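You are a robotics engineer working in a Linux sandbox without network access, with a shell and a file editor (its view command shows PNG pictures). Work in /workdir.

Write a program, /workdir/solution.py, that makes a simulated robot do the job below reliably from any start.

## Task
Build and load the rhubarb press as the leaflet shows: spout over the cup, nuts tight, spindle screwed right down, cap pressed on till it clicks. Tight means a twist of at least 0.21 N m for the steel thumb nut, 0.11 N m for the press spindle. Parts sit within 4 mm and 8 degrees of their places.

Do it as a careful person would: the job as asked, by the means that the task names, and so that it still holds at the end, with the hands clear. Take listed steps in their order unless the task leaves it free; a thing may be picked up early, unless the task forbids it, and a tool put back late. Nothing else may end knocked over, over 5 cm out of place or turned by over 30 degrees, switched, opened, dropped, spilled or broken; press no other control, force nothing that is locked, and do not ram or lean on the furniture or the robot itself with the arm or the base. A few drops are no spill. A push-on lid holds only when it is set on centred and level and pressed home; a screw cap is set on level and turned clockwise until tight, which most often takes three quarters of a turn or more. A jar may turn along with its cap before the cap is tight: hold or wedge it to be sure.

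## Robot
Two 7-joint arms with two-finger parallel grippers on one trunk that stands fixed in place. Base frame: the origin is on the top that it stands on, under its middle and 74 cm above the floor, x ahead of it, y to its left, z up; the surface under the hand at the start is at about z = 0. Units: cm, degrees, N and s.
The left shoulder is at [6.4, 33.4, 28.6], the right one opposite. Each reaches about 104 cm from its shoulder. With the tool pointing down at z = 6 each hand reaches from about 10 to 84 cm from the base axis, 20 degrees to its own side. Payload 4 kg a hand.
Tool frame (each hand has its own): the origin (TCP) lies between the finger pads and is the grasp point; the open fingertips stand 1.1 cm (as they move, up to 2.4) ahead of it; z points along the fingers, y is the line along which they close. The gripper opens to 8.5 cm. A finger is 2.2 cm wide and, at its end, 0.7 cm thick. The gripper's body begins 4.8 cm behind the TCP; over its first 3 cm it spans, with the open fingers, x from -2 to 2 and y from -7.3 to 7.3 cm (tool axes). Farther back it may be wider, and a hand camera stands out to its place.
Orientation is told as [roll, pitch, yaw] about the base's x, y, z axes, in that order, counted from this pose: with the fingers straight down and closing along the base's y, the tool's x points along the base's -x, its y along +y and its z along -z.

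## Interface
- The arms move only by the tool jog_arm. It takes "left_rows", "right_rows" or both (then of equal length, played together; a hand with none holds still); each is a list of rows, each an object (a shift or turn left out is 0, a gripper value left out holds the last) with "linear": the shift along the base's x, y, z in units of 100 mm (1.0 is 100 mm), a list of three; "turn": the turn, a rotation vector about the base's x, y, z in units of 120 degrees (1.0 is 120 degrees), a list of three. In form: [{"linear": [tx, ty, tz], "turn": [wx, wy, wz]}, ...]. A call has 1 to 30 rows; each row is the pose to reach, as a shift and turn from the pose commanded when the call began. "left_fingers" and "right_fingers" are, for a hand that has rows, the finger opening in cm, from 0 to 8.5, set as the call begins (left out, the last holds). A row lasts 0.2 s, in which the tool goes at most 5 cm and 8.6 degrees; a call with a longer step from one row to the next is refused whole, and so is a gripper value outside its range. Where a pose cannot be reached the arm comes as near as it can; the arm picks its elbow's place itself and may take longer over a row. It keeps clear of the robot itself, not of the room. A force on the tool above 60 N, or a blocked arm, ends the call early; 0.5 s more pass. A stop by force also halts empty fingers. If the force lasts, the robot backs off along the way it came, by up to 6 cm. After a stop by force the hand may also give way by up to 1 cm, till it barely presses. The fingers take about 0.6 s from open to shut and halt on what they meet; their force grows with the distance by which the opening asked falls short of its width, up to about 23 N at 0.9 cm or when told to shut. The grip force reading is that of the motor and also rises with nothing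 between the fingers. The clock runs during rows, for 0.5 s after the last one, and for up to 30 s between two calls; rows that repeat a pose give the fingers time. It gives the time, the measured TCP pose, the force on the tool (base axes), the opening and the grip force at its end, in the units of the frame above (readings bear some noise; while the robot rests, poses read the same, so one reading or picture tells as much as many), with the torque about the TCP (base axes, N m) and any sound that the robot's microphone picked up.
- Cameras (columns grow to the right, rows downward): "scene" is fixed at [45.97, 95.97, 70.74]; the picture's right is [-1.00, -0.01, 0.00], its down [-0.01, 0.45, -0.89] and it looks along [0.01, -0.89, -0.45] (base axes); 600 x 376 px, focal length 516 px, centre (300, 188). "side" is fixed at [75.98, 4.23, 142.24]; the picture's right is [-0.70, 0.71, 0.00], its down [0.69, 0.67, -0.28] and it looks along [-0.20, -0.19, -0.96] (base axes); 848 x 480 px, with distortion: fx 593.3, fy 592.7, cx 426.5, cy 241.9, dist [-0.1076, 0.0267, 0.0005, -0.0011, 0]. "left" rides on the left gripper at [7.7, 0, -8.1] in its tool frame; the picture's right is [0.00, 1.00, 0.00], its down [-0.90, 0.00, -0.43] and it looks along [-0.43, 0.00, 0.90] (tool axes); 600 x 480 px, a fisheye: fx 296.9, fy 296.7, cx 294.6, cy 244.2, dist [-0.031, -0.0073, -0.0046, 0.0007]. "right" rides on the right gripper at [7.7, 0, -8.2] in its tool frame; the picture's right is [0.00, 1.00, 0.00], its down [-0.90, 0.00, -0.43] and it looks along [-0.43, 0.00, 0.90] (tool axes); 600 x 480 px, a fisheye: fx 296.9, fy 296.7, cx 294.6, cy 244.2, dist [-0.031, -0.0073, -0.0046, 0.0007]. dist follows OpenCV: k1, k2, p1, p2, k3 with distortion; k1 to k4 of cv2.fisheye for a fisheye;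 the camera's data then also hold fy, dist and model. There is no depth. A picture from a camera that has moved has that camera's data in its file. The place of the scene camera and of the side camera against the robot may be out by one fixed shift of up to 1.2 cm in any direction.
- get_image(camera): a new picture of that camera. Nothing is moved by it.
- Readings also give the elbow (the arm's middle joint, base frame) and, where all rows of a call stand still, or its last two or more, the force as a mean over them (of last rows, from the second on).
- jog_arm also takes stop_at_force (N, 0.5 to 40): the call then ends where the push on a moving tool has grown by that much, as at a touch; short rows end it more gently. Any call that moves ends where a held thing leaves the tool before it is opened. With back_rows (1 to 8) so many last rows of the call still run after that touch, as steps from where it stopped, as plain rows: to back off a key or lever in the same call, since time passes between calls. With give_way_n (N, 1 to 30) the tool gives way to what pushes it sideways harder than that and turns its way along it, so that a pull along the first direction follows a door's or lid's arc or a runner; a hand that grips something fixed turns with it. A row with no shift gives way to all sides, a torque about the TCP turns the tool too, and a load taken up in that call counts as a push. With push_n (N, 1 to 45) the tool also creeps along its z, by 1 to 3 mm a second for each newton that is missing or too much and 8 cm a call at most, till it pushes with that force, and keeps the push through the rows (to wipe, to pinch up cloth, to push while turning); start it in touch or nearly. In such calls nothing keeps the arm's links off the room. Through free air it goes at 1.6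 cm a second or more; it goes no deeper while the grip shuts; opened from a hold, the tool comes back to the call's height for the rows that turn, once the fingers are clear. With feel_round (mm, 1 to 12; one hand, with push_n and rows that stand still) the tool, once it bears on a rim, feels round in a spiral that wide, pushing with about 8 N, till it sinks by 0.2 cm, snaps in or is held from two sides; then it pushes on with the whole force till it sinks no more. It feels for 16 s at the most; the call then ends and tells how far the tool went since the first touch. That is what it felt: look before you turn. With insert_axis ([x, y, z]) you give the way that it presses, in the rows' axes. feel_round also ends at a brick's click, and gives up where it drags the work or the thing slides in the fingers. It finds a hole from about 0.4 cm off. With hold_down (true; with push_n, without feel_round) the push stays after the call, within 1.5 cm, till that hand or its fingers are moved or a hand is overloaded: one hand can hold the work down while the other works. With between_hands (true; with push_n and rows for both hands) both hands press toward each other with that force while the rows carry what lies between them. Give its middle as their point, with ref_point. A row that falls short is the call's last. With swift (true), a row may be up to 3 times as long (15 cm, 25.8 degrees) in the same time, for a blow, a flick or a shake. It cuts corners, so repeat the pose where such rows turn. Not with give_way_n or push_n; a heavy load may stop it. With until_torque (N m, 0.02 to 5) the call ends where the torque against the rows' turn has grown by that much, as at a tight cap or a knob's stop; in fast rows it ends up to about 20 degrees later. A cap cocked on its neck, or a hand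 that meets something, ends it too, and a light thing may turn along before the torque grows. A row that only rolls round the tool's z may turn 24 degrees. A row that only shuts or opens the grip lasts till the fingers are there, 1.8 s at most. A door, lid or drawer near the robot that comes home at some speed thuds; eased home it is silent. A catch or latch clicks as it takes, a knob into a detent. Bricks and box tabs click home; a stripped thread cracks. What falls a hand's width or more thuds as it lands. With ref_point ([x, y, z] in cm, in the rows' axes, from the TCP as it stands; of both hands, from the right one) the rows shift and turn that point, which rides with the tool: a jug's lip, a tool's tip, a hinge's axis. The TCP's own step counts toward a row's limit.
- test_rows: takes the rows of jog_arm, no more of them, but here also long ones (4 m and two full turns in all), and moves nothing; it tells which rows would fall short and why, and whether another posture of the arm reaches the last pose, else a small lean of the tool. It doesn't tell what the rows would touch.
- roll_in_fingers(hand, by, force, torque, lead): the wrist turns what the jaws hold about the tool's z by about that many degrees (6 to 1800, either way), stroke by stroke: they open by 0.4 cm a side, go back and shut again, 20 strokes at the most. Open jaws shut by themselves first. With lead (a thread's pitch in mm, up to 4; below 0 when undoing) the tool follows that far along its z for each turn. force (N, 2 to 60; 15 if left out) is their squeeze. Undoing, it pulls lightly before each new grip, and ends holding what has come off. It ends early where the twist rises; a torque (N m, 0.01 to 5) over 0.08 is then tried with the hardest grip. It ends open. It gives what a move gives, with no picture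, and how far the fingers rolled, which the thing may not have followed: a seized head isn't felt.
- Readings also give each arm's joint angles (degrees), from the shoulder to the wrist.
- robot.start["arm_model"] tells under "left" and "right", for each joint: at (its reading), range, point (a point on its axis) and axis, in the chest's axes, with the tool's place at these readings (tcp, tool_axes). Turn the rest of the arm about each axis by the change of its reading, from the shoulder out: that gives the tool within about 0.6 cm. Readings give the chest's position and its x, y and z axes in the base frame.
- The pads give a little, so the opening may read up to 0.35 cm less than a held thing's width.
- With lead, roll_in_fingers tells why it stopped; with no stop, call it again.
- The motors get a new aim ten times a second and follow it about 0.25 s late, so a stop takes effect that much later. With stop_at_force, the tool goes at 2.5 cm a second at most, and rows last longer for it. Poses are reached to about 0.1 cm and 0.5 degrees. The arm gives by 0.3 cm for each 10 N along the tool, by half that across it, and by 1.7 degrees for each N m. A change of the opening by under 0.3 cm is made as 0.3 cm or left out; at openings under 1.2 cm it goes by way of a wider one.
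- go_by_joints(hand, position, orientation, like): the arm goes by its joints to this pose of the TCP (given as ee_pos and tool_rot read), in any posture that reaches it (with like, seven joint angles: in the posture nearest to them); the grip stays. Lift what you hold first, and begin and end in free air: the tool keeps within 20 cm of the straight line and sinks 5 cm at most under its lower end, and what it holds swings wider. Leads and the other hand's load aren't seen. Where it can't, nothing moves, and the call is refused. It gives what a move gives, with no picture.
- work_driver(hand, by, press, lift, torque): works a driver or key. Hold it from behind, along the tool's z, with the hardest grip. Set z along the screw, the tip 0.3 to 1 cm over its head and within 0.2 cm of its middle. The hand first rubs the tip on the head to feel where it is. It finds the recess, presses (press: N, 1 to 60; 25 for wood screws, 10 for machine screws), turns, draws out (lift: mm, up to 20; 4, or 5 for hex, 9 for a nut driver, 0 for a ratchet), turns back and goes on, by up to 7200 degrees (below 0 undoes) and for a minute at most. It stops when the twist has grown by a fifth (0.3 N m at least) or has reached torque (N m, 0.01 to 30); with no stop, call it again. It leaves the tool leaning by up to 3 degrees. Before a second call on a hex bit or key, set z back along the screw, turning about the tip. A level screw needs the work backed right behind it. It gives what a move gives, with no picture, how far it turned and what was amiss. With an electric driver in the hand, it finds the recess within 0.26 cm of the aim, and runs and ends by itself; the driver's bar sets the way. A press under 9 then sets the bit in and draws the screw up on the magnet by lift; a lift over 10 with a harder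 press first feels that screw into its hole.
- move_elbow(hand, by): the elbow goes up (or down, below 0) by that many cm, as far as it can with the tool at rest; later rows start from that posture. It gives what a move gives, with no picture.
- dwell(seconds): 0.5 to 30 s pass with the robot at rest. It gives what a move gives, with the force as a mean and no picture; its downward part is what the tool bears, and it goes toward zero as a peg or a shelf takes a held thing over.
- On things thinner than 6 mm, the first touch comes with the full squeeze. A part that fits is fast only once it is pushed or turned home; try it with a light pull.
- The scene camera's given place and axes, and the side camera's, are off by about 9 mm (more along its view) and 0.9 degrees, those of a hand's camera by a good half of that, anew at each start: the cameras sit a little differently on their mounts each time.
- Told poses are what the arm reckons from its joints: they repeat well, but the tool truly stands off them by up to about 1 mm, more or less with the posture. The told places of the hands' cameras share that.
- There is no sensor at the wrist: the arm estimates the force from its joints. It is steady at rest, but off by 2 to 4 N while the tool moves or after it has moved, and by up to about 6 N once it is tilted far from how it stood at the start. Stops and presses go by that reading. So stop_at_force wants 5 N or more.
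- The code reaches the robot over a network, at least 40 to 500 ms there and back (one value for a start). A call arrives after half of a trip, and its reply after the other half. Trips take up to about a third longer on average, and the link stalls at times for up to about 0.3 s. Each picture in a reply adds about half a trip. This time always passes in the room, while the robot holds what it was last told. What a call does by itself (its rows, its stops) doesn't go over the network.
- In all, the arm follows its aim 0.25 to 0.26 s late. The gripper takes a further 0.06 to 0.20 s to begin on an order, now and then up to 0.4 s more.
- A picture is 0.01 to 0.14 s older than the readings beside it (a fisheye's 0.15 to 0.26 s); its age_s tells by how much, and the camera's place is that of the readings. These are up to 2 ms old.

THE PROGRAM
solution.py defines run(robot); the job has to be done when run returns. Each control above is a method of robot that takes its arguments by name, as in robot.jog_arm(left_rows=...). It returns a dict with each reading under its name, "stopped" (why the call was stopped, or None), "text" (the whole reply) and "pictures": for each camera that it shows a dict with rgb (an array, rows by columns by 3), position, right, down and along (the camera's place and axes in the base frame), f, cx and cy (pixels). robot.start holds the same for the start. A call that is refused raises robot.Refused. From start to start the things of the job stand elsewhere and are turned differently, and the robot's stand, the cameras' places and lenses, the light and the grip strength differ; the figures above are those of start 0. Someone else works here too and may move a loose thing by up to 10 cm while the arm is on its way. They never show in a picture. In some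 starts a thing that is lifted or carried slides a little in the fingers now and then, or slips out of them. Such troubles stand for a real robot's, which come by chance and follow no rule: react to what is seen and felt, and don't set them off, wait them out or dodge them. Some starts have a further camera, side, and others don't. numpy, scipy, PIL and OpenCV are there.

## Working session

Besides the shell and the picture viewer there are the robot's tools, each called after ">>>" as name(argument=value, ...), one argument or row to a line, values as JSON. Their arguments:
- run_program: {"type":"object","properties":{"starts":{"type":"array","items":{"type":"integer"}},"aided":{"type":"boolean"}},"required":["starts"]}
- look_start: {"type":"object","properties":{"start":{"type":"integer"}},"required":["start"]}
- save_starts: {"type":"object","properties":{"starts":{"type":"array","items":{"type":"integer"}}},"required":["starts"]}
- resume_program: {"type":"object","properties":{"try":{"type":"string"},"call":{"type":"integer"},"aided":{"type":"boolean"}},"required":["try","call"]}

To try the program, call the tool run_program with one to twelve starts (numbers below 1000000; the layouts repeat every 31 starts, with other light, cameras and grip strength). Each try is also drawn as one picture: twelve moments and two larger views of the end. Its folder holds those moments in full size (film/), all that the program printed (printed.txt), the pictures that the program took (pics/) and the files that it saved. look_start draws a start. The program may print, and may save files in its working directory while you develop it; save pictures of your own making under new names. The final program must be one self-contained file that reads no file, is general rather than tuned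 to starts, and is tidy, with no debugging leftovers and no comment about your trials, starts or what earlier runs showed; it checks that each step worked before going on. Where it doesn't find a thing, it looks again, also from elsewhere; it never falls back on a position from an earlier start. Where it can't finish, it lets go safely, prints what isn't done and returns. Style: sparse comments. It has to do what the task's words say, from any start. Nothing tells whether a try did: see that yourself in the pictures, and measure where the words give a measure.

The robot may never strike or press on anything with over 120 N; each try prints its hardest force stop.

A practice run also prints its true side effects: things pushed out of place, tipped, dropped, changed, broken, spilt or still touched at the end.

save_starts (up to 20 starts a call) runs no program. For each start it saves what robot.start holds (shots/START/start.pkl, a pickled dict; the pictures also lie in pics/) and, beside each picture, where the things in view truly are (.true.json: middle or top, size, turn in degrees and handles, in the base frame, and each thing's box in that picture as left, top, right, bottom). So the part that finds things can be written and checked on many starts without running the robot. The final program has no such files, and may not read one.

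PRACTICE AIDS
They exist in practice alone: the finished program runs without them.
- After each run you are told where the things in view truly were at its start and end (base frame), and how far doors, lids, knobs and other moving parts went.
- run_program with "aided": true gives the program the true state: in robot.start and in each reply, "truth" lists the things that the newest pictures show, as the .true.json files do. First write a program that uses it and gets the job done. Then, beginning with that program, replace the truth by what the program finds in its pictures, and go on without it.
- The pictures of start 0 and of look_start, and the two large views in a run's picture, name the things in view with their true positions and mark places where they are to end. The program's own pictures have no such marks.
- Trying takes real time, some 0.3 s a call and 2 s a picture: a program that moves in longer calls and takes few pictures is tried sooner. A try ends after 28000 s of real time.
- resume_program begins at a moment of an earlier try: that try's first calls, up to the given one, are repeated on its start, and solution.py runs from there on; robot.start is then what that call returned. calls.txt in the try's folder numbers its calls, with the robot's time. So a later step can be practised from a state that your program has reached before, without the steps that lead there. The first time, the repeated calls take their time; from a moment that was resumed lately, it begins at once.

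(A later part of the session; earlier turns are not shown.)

```bash
cd /workdir && cat src/e_fit.py src/f_find.py src/g_world.py
```

```text
# ---------------------------------------------------------------- fitting shapes to pictures

def find_edges(view, pixels, normals, reach):
    """Offsets along the normals to the likeliest edges, and the contrast there."""
    steps = np.arange(-math.ceil(reach) - 2, math.ceil(reach) + 2.1, 0.5)
    grid = pixels[:, None] + steps[:, None] * normals[:, None]
    along = normals[:, None, ::-1] * [1, -1]
    profile = sum(view.sample(grid + k * along, view.light) for k in (-1, 0, 1)) / 3
    slope = 2 * np.linalg.norm(ndimage.gaussian_filter1d(profile, 1.2, axis=1, order=1), axis=2)
    slope /= np.linalg.norm(profile, axis=2).mean(1, keepdims=True) ** 0.75 + 0.05
    peaks = (slope >= np.roll(slope, 1, 1)) & (slope > np.roll(slope, -1, 1)) & (np.abs(steps) <= reach)
    merit = np.where(peaks, np.sqrt(slope) * np.exp(-(steps / reach) ** 2), 0)
    rows, best = np.arange(len(pixels)), np.clip(merit.argmax(1), 1, len(steps) - 2)
    a, b, c = (slope[rows, best + k] for k in (-1, 0, 1))
    return steps[best] + np.clip(0.25 * (a - c) / np.minimum(a - 2 * b + c, -1e-9), -0.5, 0.5), np.where(merit.any(1), b, 0)


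class Sight:
    """A shape in one picture; where(x) gives its pose in the camera's frame for the unknowns x."""

    def __init__(self, view, shape, where, hidden=None):
        self.view, self.shape, self.where, self.hidden = view, shape, where, hidden

    def pixels(self, x):
        return self.view.lens(apply(self.where(x), self.points))

    def match(self, x, reach):
        T = self.where(x)
        eye = inv(T)[:3, 3]
        edges = self.shape.edges_from(eye)
        points = apply(T, edges[:, :3])
        seen = self.view.inside(self.view.lens(points), 5) & ~self.shape.hides(eye, edges[:, :3] + 0.06 * unit(eye - edges[:, :3]))
        if self.hidden is not None and seen.any():
            seen[seen] = ~self.hidden(self.view, apply(self.view.pose, points[seen]))
        self.points, self.share = edges[seen, :3], seen.mean()
        self.normals, self.found, self.contrast = np.zeros((0, 2)), np.zeros((0, 2)), np.zeros(0)
        if seen.any():
            pixels = self.pixels(x)
            self.normals = unit(self.view.lens(apply(T, self.points + 0.02 * edges[seen, 3:])) - pixels)[:, ::-1] * [1, -1]
            offsets, self.contrast = find_edges(self.view, pixels, self.normals, reach)
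            self.found = pixels + offsets[:, None] * self.normals

    def misses(self, x):
        return ((self.pixels(x) - self.found) * self.normals).sum(1)


class Fit:
    """Moves the unknowns, each within about its spread, till the shapes lie on the pictures' edges."""

    def __init__(self, sights, spread, reaches=(4, 3, 2, 1.5), guess=None, matched=False):
        spread = np.array(spread, float)
        free = np.flatnonzero(spread)
        x = np.zeros(len(spread)) if guess is None else np.array(guess, float)

        def misses(x):
            return np.concatenate([s.misses(x) for s in sights])

        for reach in reaches:
            for sight in () if matched else sights:
                sight.match(x, reach)
            trust = np.clip(np.concatenate([s.contrast for s in sights]) / 0.03 - 0.6, 0, 1)
            r = misses(x)
            J = np.array([(misses(x + 1e-4 * np.eye(len(x))[i]) - r) / 1e-4 for i in free]).T
            step = np.zeros(len(free))
            for scale in (1.0, 0.6, 0.4, 0.3, 0.25):
                w = trust / (1 + ((r + J @ step) / (scale * reach)) ** 2) ** 2
                H = J.T @ (J * w[:, None]) + np.diag(spread[free] ** -2.0)
                step = -np.linalg.solve(H, J.T @ (w * r) + x[free] / spread[free] ** 2)
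            x[free] += step
        self.x, self.sights = x, sights
        hits = trust * np.exp(-(misses(x) / 0.9) ** 2)
        self.support = hits.sum() / (len(hits) + 4)
# ---------------------------------------------------------------- finding things

def ring(r, z, n=12):
    a = np.arange(n) * 2 * math.pi / n
    return np.c_[r * np.cos(a), r * np.sin(a), np.full(n, z)]


def spots(xs, ys, zs):
    return np.array(list(itertools.product(xs, ys, zs)), float)


LYING = frame((0, 0, 0.57), rot("y", 77.4))
LYING[0, 3] = -4.7

# For each thing: the turns to try, and patches of its surface with their tones.
LOOKS = {
    "base": (range(0, 360, 4), [("red", np.vstack([ring(4, BED_Z, 6), spots([-8.5, 8.5], [-4, 4.5], [1]), spots([-2, 2], [-11.5], [1])]))]),
    "leaflet": (range(0, 360, 2), [("bench", spots([-19, -10, 0, 10, 19], [-1.5], [0])),
                                   ("thing", apply(LEAFLET_LEAN, spots([-20, -10, 0, 10, 20], [1.2, 5.6], [0]))),
                                   ("bench", spots([-22.5, 22.5], [0, 1], [0]))]),
    "cup": ([0], [("grey", ring(2.55, 3.6)), ("thing", ring(1.5, 3.6)), ("bench", ring(3.7, 3.6))]),
    "strainer": ([0], [("brass", ring(2.6, 2.5)), ("thing", ring(0.9, 2)), ("bench", ring(3.8, 2.5))]),
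    "pan": (range(0, 360, 5), [("grey", np.vstack([ring(4.6, 2, 8), ring(1.5, 2, 3)])), ("bench", ring(6.5, 2)),
                               ("thing", spots([-0.5, 0.5], [-6.3, -7.0, -7.7], [1.5]))]),
    "basket": (range(0, 22, 3), [("pine", ring(4.0, 5.8, 16)), ("bench", ring(5.4, 5.8))]),
    "bag": (range(0, 90, 6), [("pink", np.vstack([ring(2.0, 1.5, 8), ring(0.8, 1.5, 3)])), ("bench", ring(3.9, 1.5))]),
    "disc": ([0], [("pale", np.vstack([ring(2.4, 1, 8), ring(1.0, 1, 4)])), ("bench", ring(3.7, 1))]),
    "plate": ([0], [("walnut", ring(2.9, 1)), ("grey", ring(0.7, 2.8, 6)), ("bench", ring(4.4, 1))]),
    "beam": (range(0, 180, 2), [("red", spots([-9.3, -6, -2, 2, 6, 9.3], [-0.9, 0.9], [1.8])),
                                ("bench", np.vstack([spots([-8, 0, 8], [-2.7, 2.7], [1.8]), spots([-11, 11], [0], [1.8])]))]),
    "nut": ([0], [("grey", ring(0.95, 1.6, 8)), ("bench", ring(2.2, 1.6))]),
    "spindle": (range(0, 360, 6), [("brass", apply(LYING, spots([-1.0], [-0.6, 0, 0.6], [4.6, 5.0]))),
                                   ("thing", apply(LYING, spots([-0.3], [0], [0.7, 1.4, 2.1, 2.8, 6.3]))),
                                   ("bench", apply(LYING, spots([0], [-1.6, 1.6], [0.5, 2.0, 7.3])))]),
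    "handle": (range(0, 180, 3), [("black", spots([-4.5, -2, 2, 4.5], [-0.5, 0.5], [1.3])),
                                  ("bench", np.vstack([spots([-4, 0, 4], [-2, 2], [1.3]), spots([-6.2, 6.2], [0], [1.3])]))]),
    "cap": ([0], [("red", ring(0.6, 1.5, 6)), ("bench", ring(1.9, 1.5))]),
    "holder": (range(0, 90, 5), [("walnut", spots([-1.7, 1.7], [-1.7, 1.7], [4.5])), ("bench", ring(4.0, 4.5))]),
}


class Chart:
    """The bench from above, in layers of height, as several views show it."""

    def __init__(self, world, views, centre, half, step, skip=()):
        self.world, self.views, self.step, self.skip = world, views, step, skip
        axis = np.arange(-half, half, step)
        self.cells = np.dstack([*np.meshgrid(axis + centre[0], axis + centre[1]), np.zeros((len(axis),) * 2)])
        self.layers = {}

    def sights(self, z):
        """For each view, the pixels of a layer's cells and how much they tell."""
        if z not in self.layers:
            points, self.layers[z] = self.cells + UP * z, []
            for view in self.views:
                pixels = view.project(points)
                seen = view.inside(pixels)
                seen[seen] = ~self.world.hidden(view, points[seen], self.skip, grow=0.3)
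                weight = seen * (view.pose[2, 3] - z) ** 2 * 2500 ** 2 / ((points - view.pose[:3, 3]) ** 2 @ np.ones(3)) ** 3
                self.layers[z].append((view, np.int16(16 * np.clip(pixels, 0, 2000)), np.float16(weight)))
        return ((view, np.float32(pixels) / 16, np.float32(weight)) for view, pixels, weight in self.layers[z])

    def layer(self, z, tone):
        """Likeness to a tone, or for None the edges as complex numbers of twice their angle."""
        if (z, tone) not in self.layers:
            total, weights = (0.003 if tone else 0), 0.01
            for view, pixels, weight in self.sights(z):
                if tone:
                    value = likeness(view.sample(pixels, view.tones), tone)
                else:
                    image = view.sample(pixels, view.soft)
                    dx, dy = (cv2.Sobel(image, -1, *d) / (8 * view.level) for d in ((1, 0), (0, 1)))
                    xx, yy, xy = (cv2.GaussianBlur(v.sum(-1), (0, 0), 0.6) for v in (dx * dx, dy * dy, dx * dy))
                    value = (yy - xx - 2j * xy) / (xx + yy + 0.05 ** 2)
                total, weights = total + weight * value, weights + weight
            self.layers[z, tone] = (total / weights).ravel().astype(np.float32 if tone else np.complex64)
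        return self.layers[z, tone]

    def gather(self, seeds, points, tone):
        offsets = np.round(points[:, :2] / self.step).astype(int) @ [1, len(self.cells)]
        return np.array([self.layer(round(2 * z) / 2, tone).take(seeds + offset, mode="clip") for offset, z in zip(offsets, points[:, 2])])

    def bench(self):
        """Cells that show bare bench, and cells within its outline."""
        bare = self.layer(0, "bench").reshape(self.cells.shape[:2]) > 0.5
        labels = ndimage.label(ndimage.binary_opening(bare, iterations=3))[0]
        broad = (np.bincount(labels.ravel()) * self.step ** 2 > 120)[labels] & (labels > 0)
        top = np.zeros(bare.shape, np.uint8)
        if broad.any():
            cv2.fillConvexPoly(top, cv2.convexHull(np.argwhere(broad)[:, ::-1]), 1)
        return bare & (top > 0), top > 0

    def search(self, kind, allowed=None, most=6):
        """The likeliest resting poses of a kind of thing, as (score, pose)."""
        turns, patches = LOOKS[kind]
        rest = LYING if kind == "spindle" else np.eye(4)
        edges = SHAPES[kind].edges_from(apply(inv(rest), UP * 200))
        points, ways = apply(rest, edges[:, :3]), edges[:, 3:] @ rest[:3, :3].T
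        plain = (points[:, 2] < 6.2) & (np.abs(ways[:, 2]) < 0.92) & ((kind != "spindle") | (edges[:, 5] > 0.9))
        points, ways = points[plain], unit(ways[plain, :2]) @ [1, 1j]
        best, yaws = np.zeros(self.cells.shape[:2]), np.zeros(self.cells.shape[:2])
        for yaw in turns:
            R, seeds, score = rot("z", yaw).T, np.arange(best.size) if allowed is None else np.flatnonzero(allowed), 1.0
            for tone, patch in patches:
                share = self.gather(seeds, patch @ R, tone).mean(0)
                score = score * (np.minimum(0.3 + share, 1) if tone == "bench" else share)
                seeds, score = seeds[score > 0.25], score[score > 0.25]
            if len(seeds):
                turned = np.conj(ways * np.exp(1j * math.radians(yaw)))[:, None] ** 2
                score = score * (self.gather(seeds, points @ R, None) * turned).real.mean(0)
                better = score > best.flat[seeds]
                best.flat[seeds[better]], yaws.flat[seeds[better]] = score[better], yaw
        peaks = np.flatnonzero((best > 0.03) & (best == ndimage.maximum_filter(best, int(3 / self.step))))
        peaks = peaks[np.argsort(-best.flat[peaks])][:most]
        return [(best.flat[i], flat(*self.cells.reshape(-1, 3)[i], yaws.flat[i]) @ rest) for i in peaks]


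def best_views(world, name, pose, views):
    """The three views that show most of a thing from nearest by."""
    points = apply(pose, SHAPES[kind_of(name)].cloud)

    def merit(view):
        seen = view.inside(view.project(points)) & ~world.hidden(view, points, [name])
        return seen.mean() / np.linalg.norm(view.pose[:3, 3] - pose[:3, 3])

    return sorted(views, key=merit)[-3:]


def fit_resting(world, name, pose, views, reaches=(4, 3, 2, 1.5)):
    """Pose of a thing that rests where it should, and how well the pictures bear it out."""
    def moved(x):
        return shifted(frame(pose[:3, 3], Rotation.from_rotvec(x[3:6]).as_matrix() @ pose[:3, :3]), x[:3])

    def lying(x):
        return moved(x) @ flat(0, 0, 4.1) @ twist([0, 0, 0, 0, x[6], 0]) @ flat(0, 0, -4.1)

    place = lying if lean_of(pose) > 45 else moved
    turn = 0.1 if len(LOOKS[kind_of(name)][0]) > 1 else 0
    views = best_views(world, name, pose, views)
    sights = [Sight(v, SHAPES[kind_of(name)], lambda x, v=v, i=i: inv(v.pose) @ shifted(place(x), [*x[7 + 2 * i:9 + 2 * i], 0]),
                    functools.partial(world.hidden, skip=[name])) for i, v in enumerate(views)]
    fit = Fit(sights, [1, 1, 0, 0, 0, turn, 0.15 * (place is lying)] + [0.1 * (len(views) > 1)] * 2 * len(views), reaches)
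    return place(fit.x), fit


def calibrate(world, views, camera, mount, rolled=()):
    """The hand camera's true seat, and the base's pose, from views of the base and of the fingers.

    The rolled views differ by the last joint alone, so they share the arm's error."""
    base, shape = world.poses["base"], SHAPES["base"]
    hidden = functools.partial(world.hidden, skip=["base"])
    sights = []
    for view in views:
        sight = Sight(view, shape, lambda x, v=view: inv(v.pose) @ base @ twist(x), hidden)
        sight.match(np.zeros(6), 1)
        if sight.share > 0.3:
            fit = Fit([sight], [1, 1, 0.6, 0.012, 0.012, 0.05], (10, 8, 6, 4, 3, 2, 1.5))
            sights += [sight] if fit.support > 0.5 else []
    if not sights:
        return None
    for i, sight in enumerate(sights):
        sight.where = lambda x, v=sight.view, i=i: inv(v.told @ mount @ twist(x[:6]) @ twist(x[12 + 6 * i:18 + 6 * i])) @ base @ twist(x[6:12])
    spread = [0.6] * 3 + [0.008] * 3 + [2, 2, 0, 0, 0, 0.1]
    for sight in sights:
        spread += [0.004, 0.004, 0.004, 0, 0, 0] if sight.view in rolled else [0.05, 0.05, 0.1, 0.001, 0.001, 0.001]
    x = Fit(sights, spread, (30, 10, 4, 2), matched=True).x
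    still = copy.copy(views[-1])
    still.light = np.mean([v.light for v in views if v.gap == still.gap], 0)
    fingers = Sight(still, finger_shape(still.gap), lambda dx: inv(camera @ mount @ twist(x[:6] + dx)))
    starts = [[*d, 0, 0, 0] for d in itertools.product((-0.2, 0, 0.2), (-0.3, -0.15, 0, 0.15, 0.3), (-0.4, 0, 0.4))]
    tries = [Fit([fingers], [1, 1, 1, 0, 0, 0.01], (3, 2, 1.5), start) for start in starts]
    fingers.match(max(tries, key=lambda fit: fit.support).x, 1.5)
    fingers.where = lambda x: inv(camera @ mount @ twist(x[:6]))
    fit = Fit(sights + [fingers], spread, (10, 4, 2, 1.5), x, matched=True)
    return mount @ twist(fit.x[:6]), base @ twist(fit.x[6:12])


NAMES = "leaflet beam pan basket disc plate strainer bag1 bag2 cup holder handle spindle nut1 nut2 cap".split()
LEAST = {"base": 0.04, "basket": 0.1, "spindle": 0.06, "handle": 0.12, "cap": 0.13, "holder": 0.1}


def footprint(name, pose):
    return cv2.convexHull(np.float32(apply(pose, SHAPES[kind_of(name)].cloud)[:, :2]))


def crowded(world, name, pose):
    """Whether the middle of a thing at this pose lies on another's ground."""
    middle = tuple(apply(pose, SHAPES[kind_of(name)].middle)[:2])
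    return any(cv2.pointPolygonTest(footprint(other, at), middle, True) > -0.3 for other, at in world.poses.items()
               if other != name and (name != "base" or other not in world.built))


def find(world, chart, name, allowed=None):
    """The best resting pose for a thing in a chart that no other thing takes, or None."""
    kind, found = kind_of(name), []
    if kind == "spindle" and "holder" in world.poses:
        upright = world.poses["holder"] @ flat(0, 0, 0.4)
        pose, fit = fit_resting(world, name, upright, chart.views, (3, 2, 1.5))
        if tone_share(world, chart.views, name, apply(upright, ring(1.1, 5.5)), "brass") > 0.4:
            return pose
    for score, pose in chart.search(kind, allowed):
        if score > LEAST.get(kind, 0.2) and not crowded(world, name, pose):
            pose, fit = fit_resting(world, name, pose, chart.views)
            if fit.support > 0.35 and score * fit.support > LEAST.get(kind, 0.2) and not (kind == "nut" and is_brass(world, chart.views, name, pose)):
                found.append((score * fit.support, pose))
    return max(found, key=lambda f: f[0])[1] if found else None


def tone_share(world, views, name, points, tone, also=()):
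    """How much of what the views show of these points has that tone."""
    shares = []
    for view in views:
        pixels = view.project(points)
        seen = view.inside(pixels) & ~world.hidden(view, points, [name], also)
        shares += list(likeness(view.sample(pixels, view.tones), tone)[seen])
    return sum(shares) / (len(shares) + 0.5)


def is_brass(world, views, name, pose):
    """A glare can make a brass nut look white, but not from every side."""
    return any(tone_share(world, [v], name, apply(pose, ring(r, 1.6)), "brass") > 0.2 for v in views for r in (0.9, 1.45))


def red_places(world, views):
    """Places where the base may stand, the likeliest first: broad red patches with bench around."""
    chart = Chart(world, views, (45, 0), 80, 1.0)
    red, bench = (chart.layer(z, tone).reshape(chart.cells.shape[:2]) for z, tone in ((3, "red"), (0, "bench")))
    score = ndimage.gaussian_filter(red, 5) * ndimage.gaussian_filter(bench, 14)
    peaks = np.flatnonzero((score > 0.01) & (score == ndimage.maximum_filter(score, 25)))
    return [chart.cells.reshape(-1, 3)[i] for i in peaks[np.argsort(-score.flat[peaks])]]


# ---------------------------------------------------------------- the room and paths through it

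TALLEST, GRAIN = 27.0, 0.75


def kind_of(name):
    return name.rstrip("0123456789")


class World:
    """Where things are, and how much room there is among them."""

    def __init__(self):
        self.poses = {}
        self.fixtures = [Shape([tube(4.8, 0, 6), box(8.5, 3.8, 4, 14, x=-2.5), box(5, 2.3, 12, 100, x=-3)])]
        self.parked, self.built = {}, []
        self.gaps, self.corner = None, None
        self.walls = np.array([[0, 0, -np.inf]])
        self.free = np.zeros((0, 4))

    def put(self, name, pose):
        """Notes where a thing is; what is built on the base goes along with it."""
        for rider in self.built if name == "base" else ():
            self.poses[rider] = pose @ inv(self.poses["base"]) @ self.poses[rider]
        self.poses[name] = pose

    def clutter(self, points):
        """Distance to whatever is not part of the job."""
        if self.gaps is None:
            return points[..., 2] - TALLEST
        x, y, z = np.moveaxis((points - self.corner) / GRAIN, -1, 0)
        return ndimage.map_coordinates(self.gaps, [y, x, z], order=1, mode="nearest")

    def things(self, skip=()):
        return [(SHAPES[kind_of(name)], pose) for name, pose in self.poses.items() if name not in skip]

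    def clearance(self, points, radii, skip=(), sunk=0.0, most=4.0):
        """Least distance to anything, for each row of balls."""
        room = np.minimum(points[..., 2] + sunk, most + radii)
        room = np.minimum(room, self.clutter(points))
        room = np.minimum(room, -(points[..., :2] @ self.walls[:, :2].T + self.walls[:, 2]).max(-1))
        for shape, pose in self.things(skip) + [(shape, np.eye(4)) for shape in [*self.fixtures, *self.parked.values()]]:
            near = np.linalg.norm(points - apply(pose, shape.middle), axis=-1) < shape.reach + most + radii
            if near.any():
                local = apply(inv(pose), points[near])
                room[near] = np.minimum(room[near], shape.distance(local))
        return (room - radii).min(-1)

    def hidden(self, view, points, skip=(), also=(), grow=0.08):
        """Which points the fingers or other things hide from a view."""
        eye, hidden = view.pose[:3, 3], np.zeros(len(points), bool)
        rays = unit(points - eye)
        fingers = [] if view.tool is None else [(finger_shape(view.gap), view.tool)]
        for shape, pose in [*self.things(skip), *fingers, *also]:
            toward = apply(pose, shape.middle) - eye
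            near = toward @ toward - (rays @ toward) ** 2 < (shape.reach + 2 * grow) ** 2
            if near.any():
                back = inv(pose)
                hidden[near] |= shape.hides(apply(back, eye), apply(back, points[near] - 3 * grow * rays[near]), grow)
        return hidden


def carry(poses, points):
    return np.einsum("nij,mj->nmi", poses[:, :3, :3], points) + poses[:, None, :3, 3]


def link_clearance(arm, world, q, balls):
    """Room between the arm's links and the things or its own hand."""
    tools, joints, _ = arm.chain(q)
    t = np.linspace(0, 1, 7)[None, :, None]
    upper, fore = (joints[:, i:i + 1] + t * (joints[:, i + 2:i + 3] - joints[:, i:i + 1]) for i in (1, 3))
    links = np.hstack([upper[:, 3:], fore])
    bulky = balls[balls[:, 3] > 0.8]
    own = np.linalg.norm(carry(tools, bulky[:, :3])[:, :, None] - upper[:, None, :5], axis=-1) - bulky[:, 3:] - 5.0
    return np.minimum(world.clearance(links, np.full(links.shape[1], 5.0)), own.min((1, 2)))


def plan_path(arm, world, balls, start, goal, margin=2.0):
    """Clear ways from one posture to another, as lists of postures, the cheapest first."""
    def room(q):
        return np.minimum(world.clearance(carry(arm.chain(q)[0], balls[:, :3]), balls[:, 3]), link_clearance(arm, world, q, balls))

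    known = {}

    def clear(a, b):
        key = (a.tobytes(), b.tobytes())
        if key not in known:
            ends = arm.chain([a, b])[0]
            n = 3 + int(np.abs(a - b).max() / 6 + np.linalg.norm(ends[0, :3, 3] - ends[1, :3, 3]) / 1.5)
            r = room(np.linspace(a, b, n))
            wanted = np.full(n, margin)
            for end, posture in ((0, start), (-1, goal)):
                if (a, b)[end] is posture:
                    wanted = np.minimum(wanted, r[end] - 0.1 + 0.4 * np.abs(np.linspace(0, 1, n) + end) * margin)
            known[key] = bool((r >= wanted).all())
        return known[key]

    def above(q):
        T = arm.chain(q)[0][0]
        w = T[:3, 3] - arm.wrist * T[:3, 2] - arm.shoulder
        inward = unit([w[0], w[1], 0]) * np.clip((50 - math.hypot(w[0], w[1])) / 30, -0.7, 0.7)
        lifts = [(dz, pull) for dz in (3, 7, 12, 18, 26) for pull in (0, 1)]
        goals = np.array([shifted(T, dz * (UP + pull * inward)) for dz, pull in lifts])
        found, ok = arm.refine(np.tile(q, (len(goals), 1)), goals, np.array([1, 1, 0, 1, 1, 1, 1.0]), 15)
        ok &= (arm.slack(found) > 0.3) & (np.abs(found - q).max(1) < 70)
        return [(0, q)] + [(dz + pull, f) for (dz, pull), f, good in zip(lifts, found, ok) if good]

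    ends = []
    for (_, a), (_, b) in sorted(itertools.product(above(start), above(goal)), key=lambda ab: ab[0][0] + ab[1][0]):
        if (a is start or clear(start, a)) and (b is goal or clear(b, goal)):
            ends.append((a, b))
            if clear(a, b):
                yield [q for q in (a, b) if q is not start and q is not goal] + [goal]
    random = np.random.default_rng(0)
    for a, b in ends[::max(len(ends) // 12, 1)]:
        detours = a + random.random((40, 1)) * (b - a) + random.normal(size=(40, 7)) * [15, 10, 5, 15, 5, 15, 60]
        for via in detours[(room(detours) > margin) & (arm.slack(detours) > 0.5)][:12]:
            if clear(a, via) and clear(via, b):
                yield [q for q in (a, via, b) if q is not start and q is not goal] + [goal]


def map_walls(world, bench, shoulders):
    """Walls may rise wherever the bench ends, but not where the leaflet's reader would stand."""
    inside = [bench[:, :2], *(ring(20, 0)[:, :2] + shoulder[:2] for shoulder in shoulders)]
    for name, pose in world.poses.items():
        if name == "leaflet":
            front = pose[:2, 1] * np.sign(pose[:2, 1] @ (world.poses["base"] - pose)[:2, 3])
            inside.append(bench[:, :2] + 35 * front)
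        else:
            inside.append(ring(12, 0)[:, :2] + pose[:2, 3])
    corners = cv2.approxPolyDP(cv2.convexHull(np.float32(np.vstack(inside))), 1.5, True)
    world.walls = ConvexHull(corners[:, 0]).equations


def map_clutter(world, views, shoulders):
    """Bounds the height of whatever else stands about, and notes where the bench is bare."""
    chart = Chart(world, views, world.poses["base"][:2, 3], 72, GRAIN)
    top = chart.bench()[1]
    map_walls(world, chart.cells[top], shoulders)

    def sees_bench(points):
        seen, bare = np.zeros((2, len(points)), bool)
        for view in views:
            pixels = view.project(points)
            shown = view.inside(pixels) & ~world.hidden(view, points, grow=0.5)
            seen |= shown
            bare |= shown & (likeness(view.sample(pixels, view.tones), "bench") > 0.5)
        return seen, bare

    seen, bare = np.zeros((2, *top.shape), bool)
    seen[top], bare[top] = sees_bench(chart.cells[top])
    known = np.zeros(top.shape, np.uint8)
    for name, pose in world.poses.items():
        cv2.fillConvexPoly(known, np.int32(np.round((footprint(name, pose) - chart.cells[0, 0, :2]) / chart.step)), 1)
    known = ndimage.binary_dilation(known, iterations=2)
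    for shape in world.fixtures:
        known |= shape.distance(chart.cells.reshape(-1, 3) + 5 * UP).reshape(top.shape) < 4
    other = ndimage.binary_opening(ndimage.binary_erosion(top, iterations=2) & seen & ~bare & ~known, np.ones((2, 2)))
    heights = np.interp(ndimage.distance_transform_edt(~top) * chart.step, [8, 9, 30, 31], [0, 6, 6, TALLEST])
    for z in np.arange(0.5, TALLEST, 1.5):
        heights[other] = z + 1.5
        if other.any():
            other[other] = ~sees_bench(chart.cells[other] + UP * (z + 1.5))[1]
    levels = np.arange(0, 36, chart.step)
    world.gaps = np.float32(ndimage.distance_transform_edt(heights[..., None] <= levels) * chart.step - 0.6)
    world.corner = chart.cells[0, 0]
    room = ndimage.distance_transform_edt(top & (heights == 0) & (bare | known)) * chart.step
    world.free = np.dstack([chart.cells, room])[::4, ::4].reshape(-1, 4)
```

```bash
cd /workdir && cat src/h_hand.py src/i_plan.py src/j_eye.py
```

```text
# ---------------------------------------------------------------- one arm at work

class Trouble(Exception):
    """A step did not go as it should."""


class Hand:
    """One arm with its gripper, its camera and what it holds."""

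    def __init__(self, robot, side, world, readings):
        self.robot, self.side, self.world, self.reply = robot, side, world, readings
        self.arm = Arm(robot.start, side)
        self.aim = self.pose
        self.camera = inv(self.pose) @ View(robot.start["pictures"][side]).told
        self.mount, self.calibrated = np.eye(4), False
        self.load, self.seat, self.held, self.fumbles = None, None, None, 0
        self.sounds = ""
        world.fixtures.append(Shape([tube(5.0, 0, 33, 0.0, *self.arm.shoulder[:2])]))

    def reading(self, name):
        return np.array(self.reply[f"{self.side}_{name}"])

    pose = property(lambda self: reading_frame(self.reply, self.side))
    joints = property(lambda self: self.reading("joint angles"))
    gap = property(lambda self: float(self.reading("finger_gap")))
    force = property(lambda self: self.reading("contact_force"))

    def order(self, control, **arguments):
        self.reply.update(getattr(self.robot, control)(**arguments))
        self.sounds += "".join(line for line in self.reply["text"].splitlines() if line.startswith("heard"))
        if self.load is not None and not self.holding():
            self.aim = self.pose
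            raise Trouble(f"the {self.load} slipped out of the fingers")
        return self.reply["stopped"]

    def holding(self):
        return self.load is not None and self.gap > self.held - min(0.6 * self.held, 0.7)

    def jog(self, poses, fingers=None, **options):
        rows = [{"linear": list((T[:3, 3] - self.aim[:3, 3]) / 10), "turn": list(turn_between(self.aim, T) / 120)} for T in poses]
        if fingers is not None:
            options[self.side + "_fingers"] = float(np.clip(fingers, 0, 8.5))
        stopped = self.order("jog_arm", **{self.side + "_rows": rows}, **options)
        strayed = np.linalg.norm(self.pose[:3, 3] - poses[-1][:3, 3]) > 0.5
        self.aim = self.pose if stopped or strayed or "push_n" in options or "give_way_n" in options else poses[-1]
        return stopped

    def slide(self, goal, step=2.5, **options):
        """Goes straight to a pose; tells why it stopped short, if it did."""
        start = self.aim
        n = max(1, math.ceil(max(np.linalg.norm(goal[:3, 3] - start[:3, 3]) / step, np.linalg.norm(turn_between(start, goal)) / 6)))
        poses = [between(start, goal, (i + 1) / n) for i in range(n)]
        for first in range(0, n, 30):
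            stopped = self.jog(poses[first:first + 30], **options)
            if stopped:
                return stopped
        return None

    def fingers(self, gap):
        self.jog([self.aim] * 3, gap)

    def press(self, force, **options):
        """Pushes straight down."""
        return self.jog([self.aim] * 5, push_n=force, insert_axis=[0, 0, -1], **options)

    def turn_about(self, point, degrees, force):
        """Turns anticlockwise about the upright through a point, pushing down the while."""
        n = math.ceil(abs(degrees) / 6)
        rows = [{"turn": [0, 0, degrees * (i + 1) / n / 120]} for i in range(n)]
        self.order("jog_arm", **{self.side + "_rows": rows}, ref_point=[*(point - self.aim[:3, 3])[:2], 0], push_n=force, insert_axis=[0, 0, -1])
        self.aim = self.pose

    def swing(self, q, goal=None):
        """Goes by the joints to a posture, in pieces that keep the tool near their chords."""
        way = np.linspace(self.joints, q, 25)
        poses = self.arm.chain(way)[0]
        if goal is not None:
            poses[-1] = goal
        done = 0
        while done < 24:
            for end in range(24, done, -1):
                p = poses[done:end + 1, :3, 3]
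                bow = np.linalg.norm(p - np.linspace(p[0], p[-1], len(p)), axis=1).max()
                if bow < 14 and p[:, 2].min() > min(p[0, 2], p[-1, 2]) - 3:
                    break
            angles = Rotation.from_matrix(poses[end, :3, :3] @ DOWN).as_euler("xyz", degrees=True)
            stopped = self.order("go_by_joints", hand=self.side, position=list(poses[end, :3, 3]), orientation=list(angles), like=list(way[end]))
            self.aim, done = self.pose if stopped else poses[end], end
            if stopped:
                raise Trouble("stopped on the way: " + stopped)

    def balls(self, gap=None):
        balls = hand_balls(self.gap if gap is None else gap)
        if self.load is None:
            return balls
        cloud = apply(self.seat, SHAPES[kind_of(self.load)].cloud)
        return np.vstack([balls, np.c_[cloud, np.zeros(len(cloud))]])

    def travel(self, q, goal=None):
        """Takes a clear way to a posture; tells whether there was one."""
        for refusals in range(3):
            path = next(itertools.islice(plan_path(self.arm, self.world, self.balls(), self.joints, q), refusals * 3, None), None)
            if path is None:
                break
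            try:
                for via in path:
                    self.swing(via, goal if via is q else None)
                return True
            except self.robot.Refused as refusal:
                note("refused", refusal, self.joints, via)
        return False

    def shift(self, goal):
        """A short move that ends more exactly than a jog does."""
        q, reached = (v[0] for v in self.arm.refine([self.joints], goal[None]))
        with contextlib.suppress(self.robot.Refused):
            if reached and self.arm.slack(q) > 0.2 and np.abs(q - self.joints).max() < 20:
                return self.swing(q, goal)
        self.slide(goal)

    def postures(self, poses, balls):
        """A posture for each pose, and what it costs; the cost is infinite where there is none."""
        q, cost = np.zeros((len(poses), 7)), np.full(len(poses), np.inf)
        for swivel in (0, 30, -30, 60, -60):
            left = np.flatnonzero(np.isinf(cost))
            if len(left):
                q[left], slack = self.arm.solve(poses[left], swivel)
                good = (slack > 0.6) & (link_clearance(self.arm, self.world, q[left], balls) > 1.2)
                cost[left[good]] = abs(swivel) / 2 + 20 * np.maximum(1.2 - slack[good], 0)
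        return q, cost

    def visit(self, poses, costs=0.0, roll=0):
        """Goes to the handiest of these poses that it can; gives its index, or None."""
        poses, balls = np.array(poses), self.balls()
        q, cost = self.postures(poses, balls)
        cost += costs + 0.2 * np.abs(q - self.joints).max(1) + self.arm.cramped(q, roll)
        cost[self.world.clearance(carry(poses, balls[:, :3]), balls[:, 3]) < 1.5] = np.inf
        for i in np.argsort(cost)[:5]:
            if np.isfinite(cost[i]) and self.travel(q[i], poses[i]):
                return i
        return None

    def looking(self, at, yaw, pitch, distance):
        T = tool_frame((0, 0, 0), yaw, pitch)
        eye = T @ self.camera @ self.mount
        return shifted(T, at - distance * eye[:3, 2] - eye[:3, 3])

    def look(self):
        picture = self.robot.get_image(camera=self.side)["pictures"][self.side]
        return View(picture, self.mount, self.pose, round(self.gap, 2))

    def park(self):
        """Folds the arm up over its own shoulder."""
        self.slide(raised(self.aim, np.clip(44 - self.aim[2, 3], 0, 10)))
        q = self.joints
        if not self.travel(np.array([q[0], -8, 0, 40, 0, 110, q[6]])):
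            raise Trouble(f"the {self.side} arm finds no way to fold up")
        joints = [*self.arm.chain(self.joints)[1][0, 1::2], self.pose[:3, 3]]
        points = np.vstack([np.linspace(a, b, 5) for a, b in zip(joints, joints[1:])])
        self.world.parked[self.side] = Shape([Solid(frame(p), (6, 6, 6), 0.0) for p in points])


# ---------------------------------------------------------------- choosing grips

ROUND = range(0, 360, 15)
PITCHES = (0, 10, -10, 20, -20, 32, -32, 45, -45, 58)
HOVER = 7.0

# For each thing: turns that leave it the same; the grip's radius from its axis, its height and
# the least height of the fingertips; its width there, and the opening to come in with.
HOLDS = {
    "cup": (ROUND, 0, 2.3, 1.0, 5.4, 7.2),
    "strainer": (ROUND, 0, 2.25, 1.2, 5.7, 7.4),
    "pan": ([0], 5.35, 1.4, 0.5, 0.3, 2.4),
    "basket": (np.arange(16) * 22.5, 4.02, 5.2, 4.0, 0.65, 2.4),
    "bag": (range(0, 360, 90), 0, 0.95, 0.15, 5.4, 7.4),
    "disc": (ROUND, 0, 0.55, 0.1, 5.8, 7.4),
    "plate": (ROUND, 0, 2.0, 1.25, 2.8, 4.4),
    "beam": ([0, 180], 0, 1.0, 0.15, 3.4, 5.0),
    "nut": (ROUND, 0, 1.05, 0.4, 2.85, 4.5),
    "spindle": (ROUND, 0, 4.8, 4.3, 3.0, 4.5),
    "handle": ([0, 180], 0, 0.7, 0.12, 2.2, 3.8),
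    "cap": (ROUND, 0, 0.9, 0.25, 2.2, 3.8),
}


def grips_for(kind, lying=False):
    """Tool poses in a thing's frame, and their pitches."""
    _, radius, height, lowest, width, _ = HOLDS[kind]
    if lying:
        grips = [(tool_frame((0, 0, height), yaw, pitch) @ flat(0, 0, 0.8 - tip_lead(width)), pitch)
                 for yaw, sign in ((0, -1), (180, 1)) for pitch in sign * np.arange(24, 100, 6)]
    else:
        grips = []
        for pitch in PITCHES:
            sine, cosine = abs(math.sin(math.radians(pitch))), math.cos(math.radians(pitch))
            depth = min((height - lowest - 0.8 * sine) / cosine, 0.42 if kind == "bag" else 1.6)  # a bag let go from a deep grip tumbles
            if depth > 0.1:
                for around in range(-135, 136, 15) if kind == "pan" else [90] if kind == "basket" else [0]:
                    for yaw in (0, 180) if radius else [0]:
                        tool = flat(0, 0, 0, around) @ tool_frame((0, radius, height), yaw, pitch) @ flat(0, 0, depth - tip_lead(width))
                        grips.append((tool, pitch))
    return np.array([tool for tool, _ in grips]), np.abs([pitch for _, pitch in grips])


def rate_grips(hand, name, poses, grips, rise, gap):
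    """For each pose of a thing and each grip: the posture with the hand raised over it, and a cost."""
    world, kind = hand.world, kind_of(name)
    tools = (poses[:, None] @ grips[None]).reshape(-1, 4, 4)
    balls = np.vstack([hand_balls(gap), hand_balls(HOLDS[kind][4])])
    body = balls[balls[:, 3] > 0.5]
    own = np.array([(SHAPES[kind].distance(apply(grip, body[:, :3])) - body[:, 3]).min() for grip in grips])
    points = carry(tools, balls[:, :3])
    room = np.where(((points[..., 2] - balls[:, 3]).min(1) > 0.0) & np.tile(own > 0.2, len(poses)), 2.0, -1.0)
    for dz in np.linspace(0, rise, 3 + int(rise / 1.6)):
        left = room > 0.1
        room[left] = np.minimum(room[left], world.clearance(points[left] + UP * dz, balls[:, 3], [name], sunk=9, most=2))
    q, cost = np.zeros((len(tools), 7)), np.full(len(tools), np.inf)
    left = np.flatnonzero(room > 0.1)
    if len(left):
        low, price = hand.postures(tools[left], balls)
        lifted = tools[left]
        lifted[:, 2, 3] += rise
        q[left], reached = hand.arm.refine(low, lifted)
        cost[left] = np.where(reached & (hand.arm.slack(q[left]) > 0.4), price + 60 * np.maximum(1 - room[left], 0) ** 2, np.inf)
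    return q.reshape(len(poses), len(grips), 7), cost.reshape(len(poses), len(grips))


def turned(pose, turns):
    return np.array([pose @ flat(0, 0, 0, turn) for turn in turns])


def parting(kind):
    """The opening at which a thing is let go."""
    return HOLDS[kind][4] + 0.9
# ---------------------------------------------------------------- looking about

class Scout:
    """Moves a hand's camera about and keeps the world up to date."""

    def __init__(self, robot):
        self.robot, self.world = robot, World()
        readings = dict(robot.start)
        self.hands = [Hand(robot, side, self.world, readings) for side in ("left", "right")]
        self.hand = self.main = None
        self.astray = {}

    def use(self, hand):
        if hand is not self.hand:
            for other in self.hands:
                if other is not hand and other.side not in self.world.parked:
                    other.park()
            self.world.parked.pop(hand.side, None)
            self.hand = hand

    def look_at(self, place, distance=43.0, avoid=()):
        """A view from above a place with the camera turned away from the yaws to avoid, or None."""
        hand = self.hand
        ways = [(yaw, pitch, distance + more) for yaw in ROUND for pitch in (25, 10, -8) for more in (0, 6)
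                if all(abs(wrap(yaw - other)) >= 80 for other in avoid)]
        costs = np.array([25 - pitch + 3 * (far - distance) for _, pitch, far in ways])
        return None if hand.visit([hand.looking(place, *way) for way in ways], costs) is None else hand.look()

    def look_round(self, place, count, distance=43.0):
        views = []
        for _ in range(count):
            view = self.look_at(place, distance, [heading(-v.pose[:3, 1]) for v in views])
            views += [] if view is None else [view]
        return views

    def roll_round(self):
        """Views of the base from close above, between which only the wrist rolls."""
        hand, views = self.hand, []
        above = self.world.poses["base"][:3, 3] + 24 * UP
        if hand.visit([tool_frame(above, yaw) for yaw in ROUND]) is not None:
            q = hand.joints
            for roll in np.array([120, 0, -120]) * math.copysign(1, q[6]):
                if hand.travel(np.r_[q[:6], roll]):
                    views.append(hand.look())
        return views

    def calibrate(self, views, rolled=()):
        hand, views = self.hand, [*views, *rolled]
        result = calibrate(self.world, views, hand.camera, hand.mount, rolled)
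        note("calibrated", len(views), result and np.r_[result[0][:3, 3], Rotation.from_matrix(result[0][:3, :3]).as_rotvec()], result and result[1][:3, 3])
        if result is None:
            return False
        hand.mount, base = result
        hand.calibrated = True
        self.world.put("base", base)
        for view in views:
            view.pose = view.told @ hand.mount
        return True

    def find_base(self):
        """Finds the base, and calibrates the nearer arm's camera on it; gives the views taken."""
        world, start = self.world, self.robot.start
        views = [View(picture, tool=reading_frame(start, name) if name in ("left", "right") else None, gap=8.5)
                 for name, picture in start["pictures"].items()]
        places = red_places(world, views)[:3] + [np.array([x, y, 0.0]) for y in (-40, 40, 0) for x in (45, 70)]
        for _ in range(10):
            place = places.pop(0) if places else None
            if place is None:
                break
            self.use(min(self.hands, key=lambda hand: np.linalg.norm(hand.arm.shoulder - place)))
            world.poses.clear()
            views = self.look_round(place, 1)
            found = Chart(world, views, place, 30, 0.4).search("base") if views else []
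            if found and found[0][0] > 0.25:
                world.poses["base"] = found[0][1]
                for _ in range(2):
                    view = self.look_at(found[0][1][:3, 3], avoid=[heading(-v.pose[:3, 1]) for v in views])
                    views += [] if view is None else [view]
                if len(views) > 1 and self.calibrate(views):
                    return views
                places.insert(0, found[0][1][:3, 3])
        raise Trouble("the press base is not to be found")

    def take_stock(self, views):
        """Finds all that the views show; gives points spread over the bench."""
        world = self.world
        for view in views:
            view.pose = view.told @ self.hand.mount
        world.poses = {"base": world.poses["base"]}
        chart = Chart(world, views, world.poses["base"][:2, 3], 62, 0.3)
        top = chart.bench()[1]
        for name in NAMES:
            pose = find(world, chart, name, ndimage.binary_dilation(top, iterations=10))
            if pose is not None:
                world.poses[name] = pose
        chart.layers.clear()
        map_clutter(world, views, [hand.arm.shoulder for hand in self.hands])
        for hand in self.hands:
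            hand.arm.low[1] = -40
        return chart.cells[::20, ::20][ndimage.binary_erosion(top, iterations=30)[::20, ::20]]

    def survey(self):
        """Finds every part, looking more closely wherever one is, or may be, far from all views."""
        world = self.world
        views = self.find_base()
        self.main = self.hand
        bench, tried = self.take_stock(views), [world.poses["base"][:3, 3]]
        self.calibrate(views, self.roll_round())
        for _ in range(5):
            missing = [name for name in NAMES if name not in world.poses and name not in ("leaflet", "holder")]
            wanted = np.array([pose[:3, 3] for name, pose in world.poses.items() if name != "leaflet"]) * [1, 1, 0]
            wanted = wanted[distances(wanted, tried).min(1) > 19]
            if missing and not len(wanted):
                wanted = bench[(distances(bench, tried).min(1) > 17) & ~world.hidden(views[0], bench)]
            note("survey", len(views), "missing", missing, "wanted", len(wanted))
            if not len(wanted):
                break
            for _ in range(3):
                if len(wanted):
                    near = distances(wanted, wanted) < 17
                    group = near[np.argmax(near.sum(1) - 0.1 * distances(wanted, tried[:1])[:, 0])]
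                    tried.append(wanted[group].mean(0))
                    views += self.look_round(tried[-1], 1, 41)
                    wanted = wanted[~group]
            bench = self.take_stock(views)

    def check(self, name, views):
        """Whether a loose thing still stands where it was; None where the views can't tell."""
        pose, fit = fit_resting(self.world, name, self.world.poses[name], views, (8, 5, 3, 2, 1.5))
        if max(sight.share for sight in fit.sights) < 0.3:
            return None
        note("check", name, fit.support, pose[:2, 3] - self.world.poses[name][:2, 3])
        if fit.support > 0.4:
            self.world.put(name, pose)
        return fit.support > 0.4

    def search(self, name, place, views=()):
        """Looks for a thing that is not where it was, in ever wider circles."""
        world, views = self.world, list(views)
        skip = [name, *world.built] if name == "base" else [name]
        for count, distance, half in ((0, 0, 12), (1, 32, 16), (2, 36, 24), (3, 46, 45)):
            views += self.look_round(place * [1, 1, 0], count, distance)
            pose = find(world, Chart(world, views, place, half, 0.25, skip), name) if views else None
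            note("search", name, len(views), pose is not None and pose[:2, 3] - place[:2])
            if pose is not None:
                world.put(name, pose)
                return
        raise Trouble(f"the {name} is not to be found")
```

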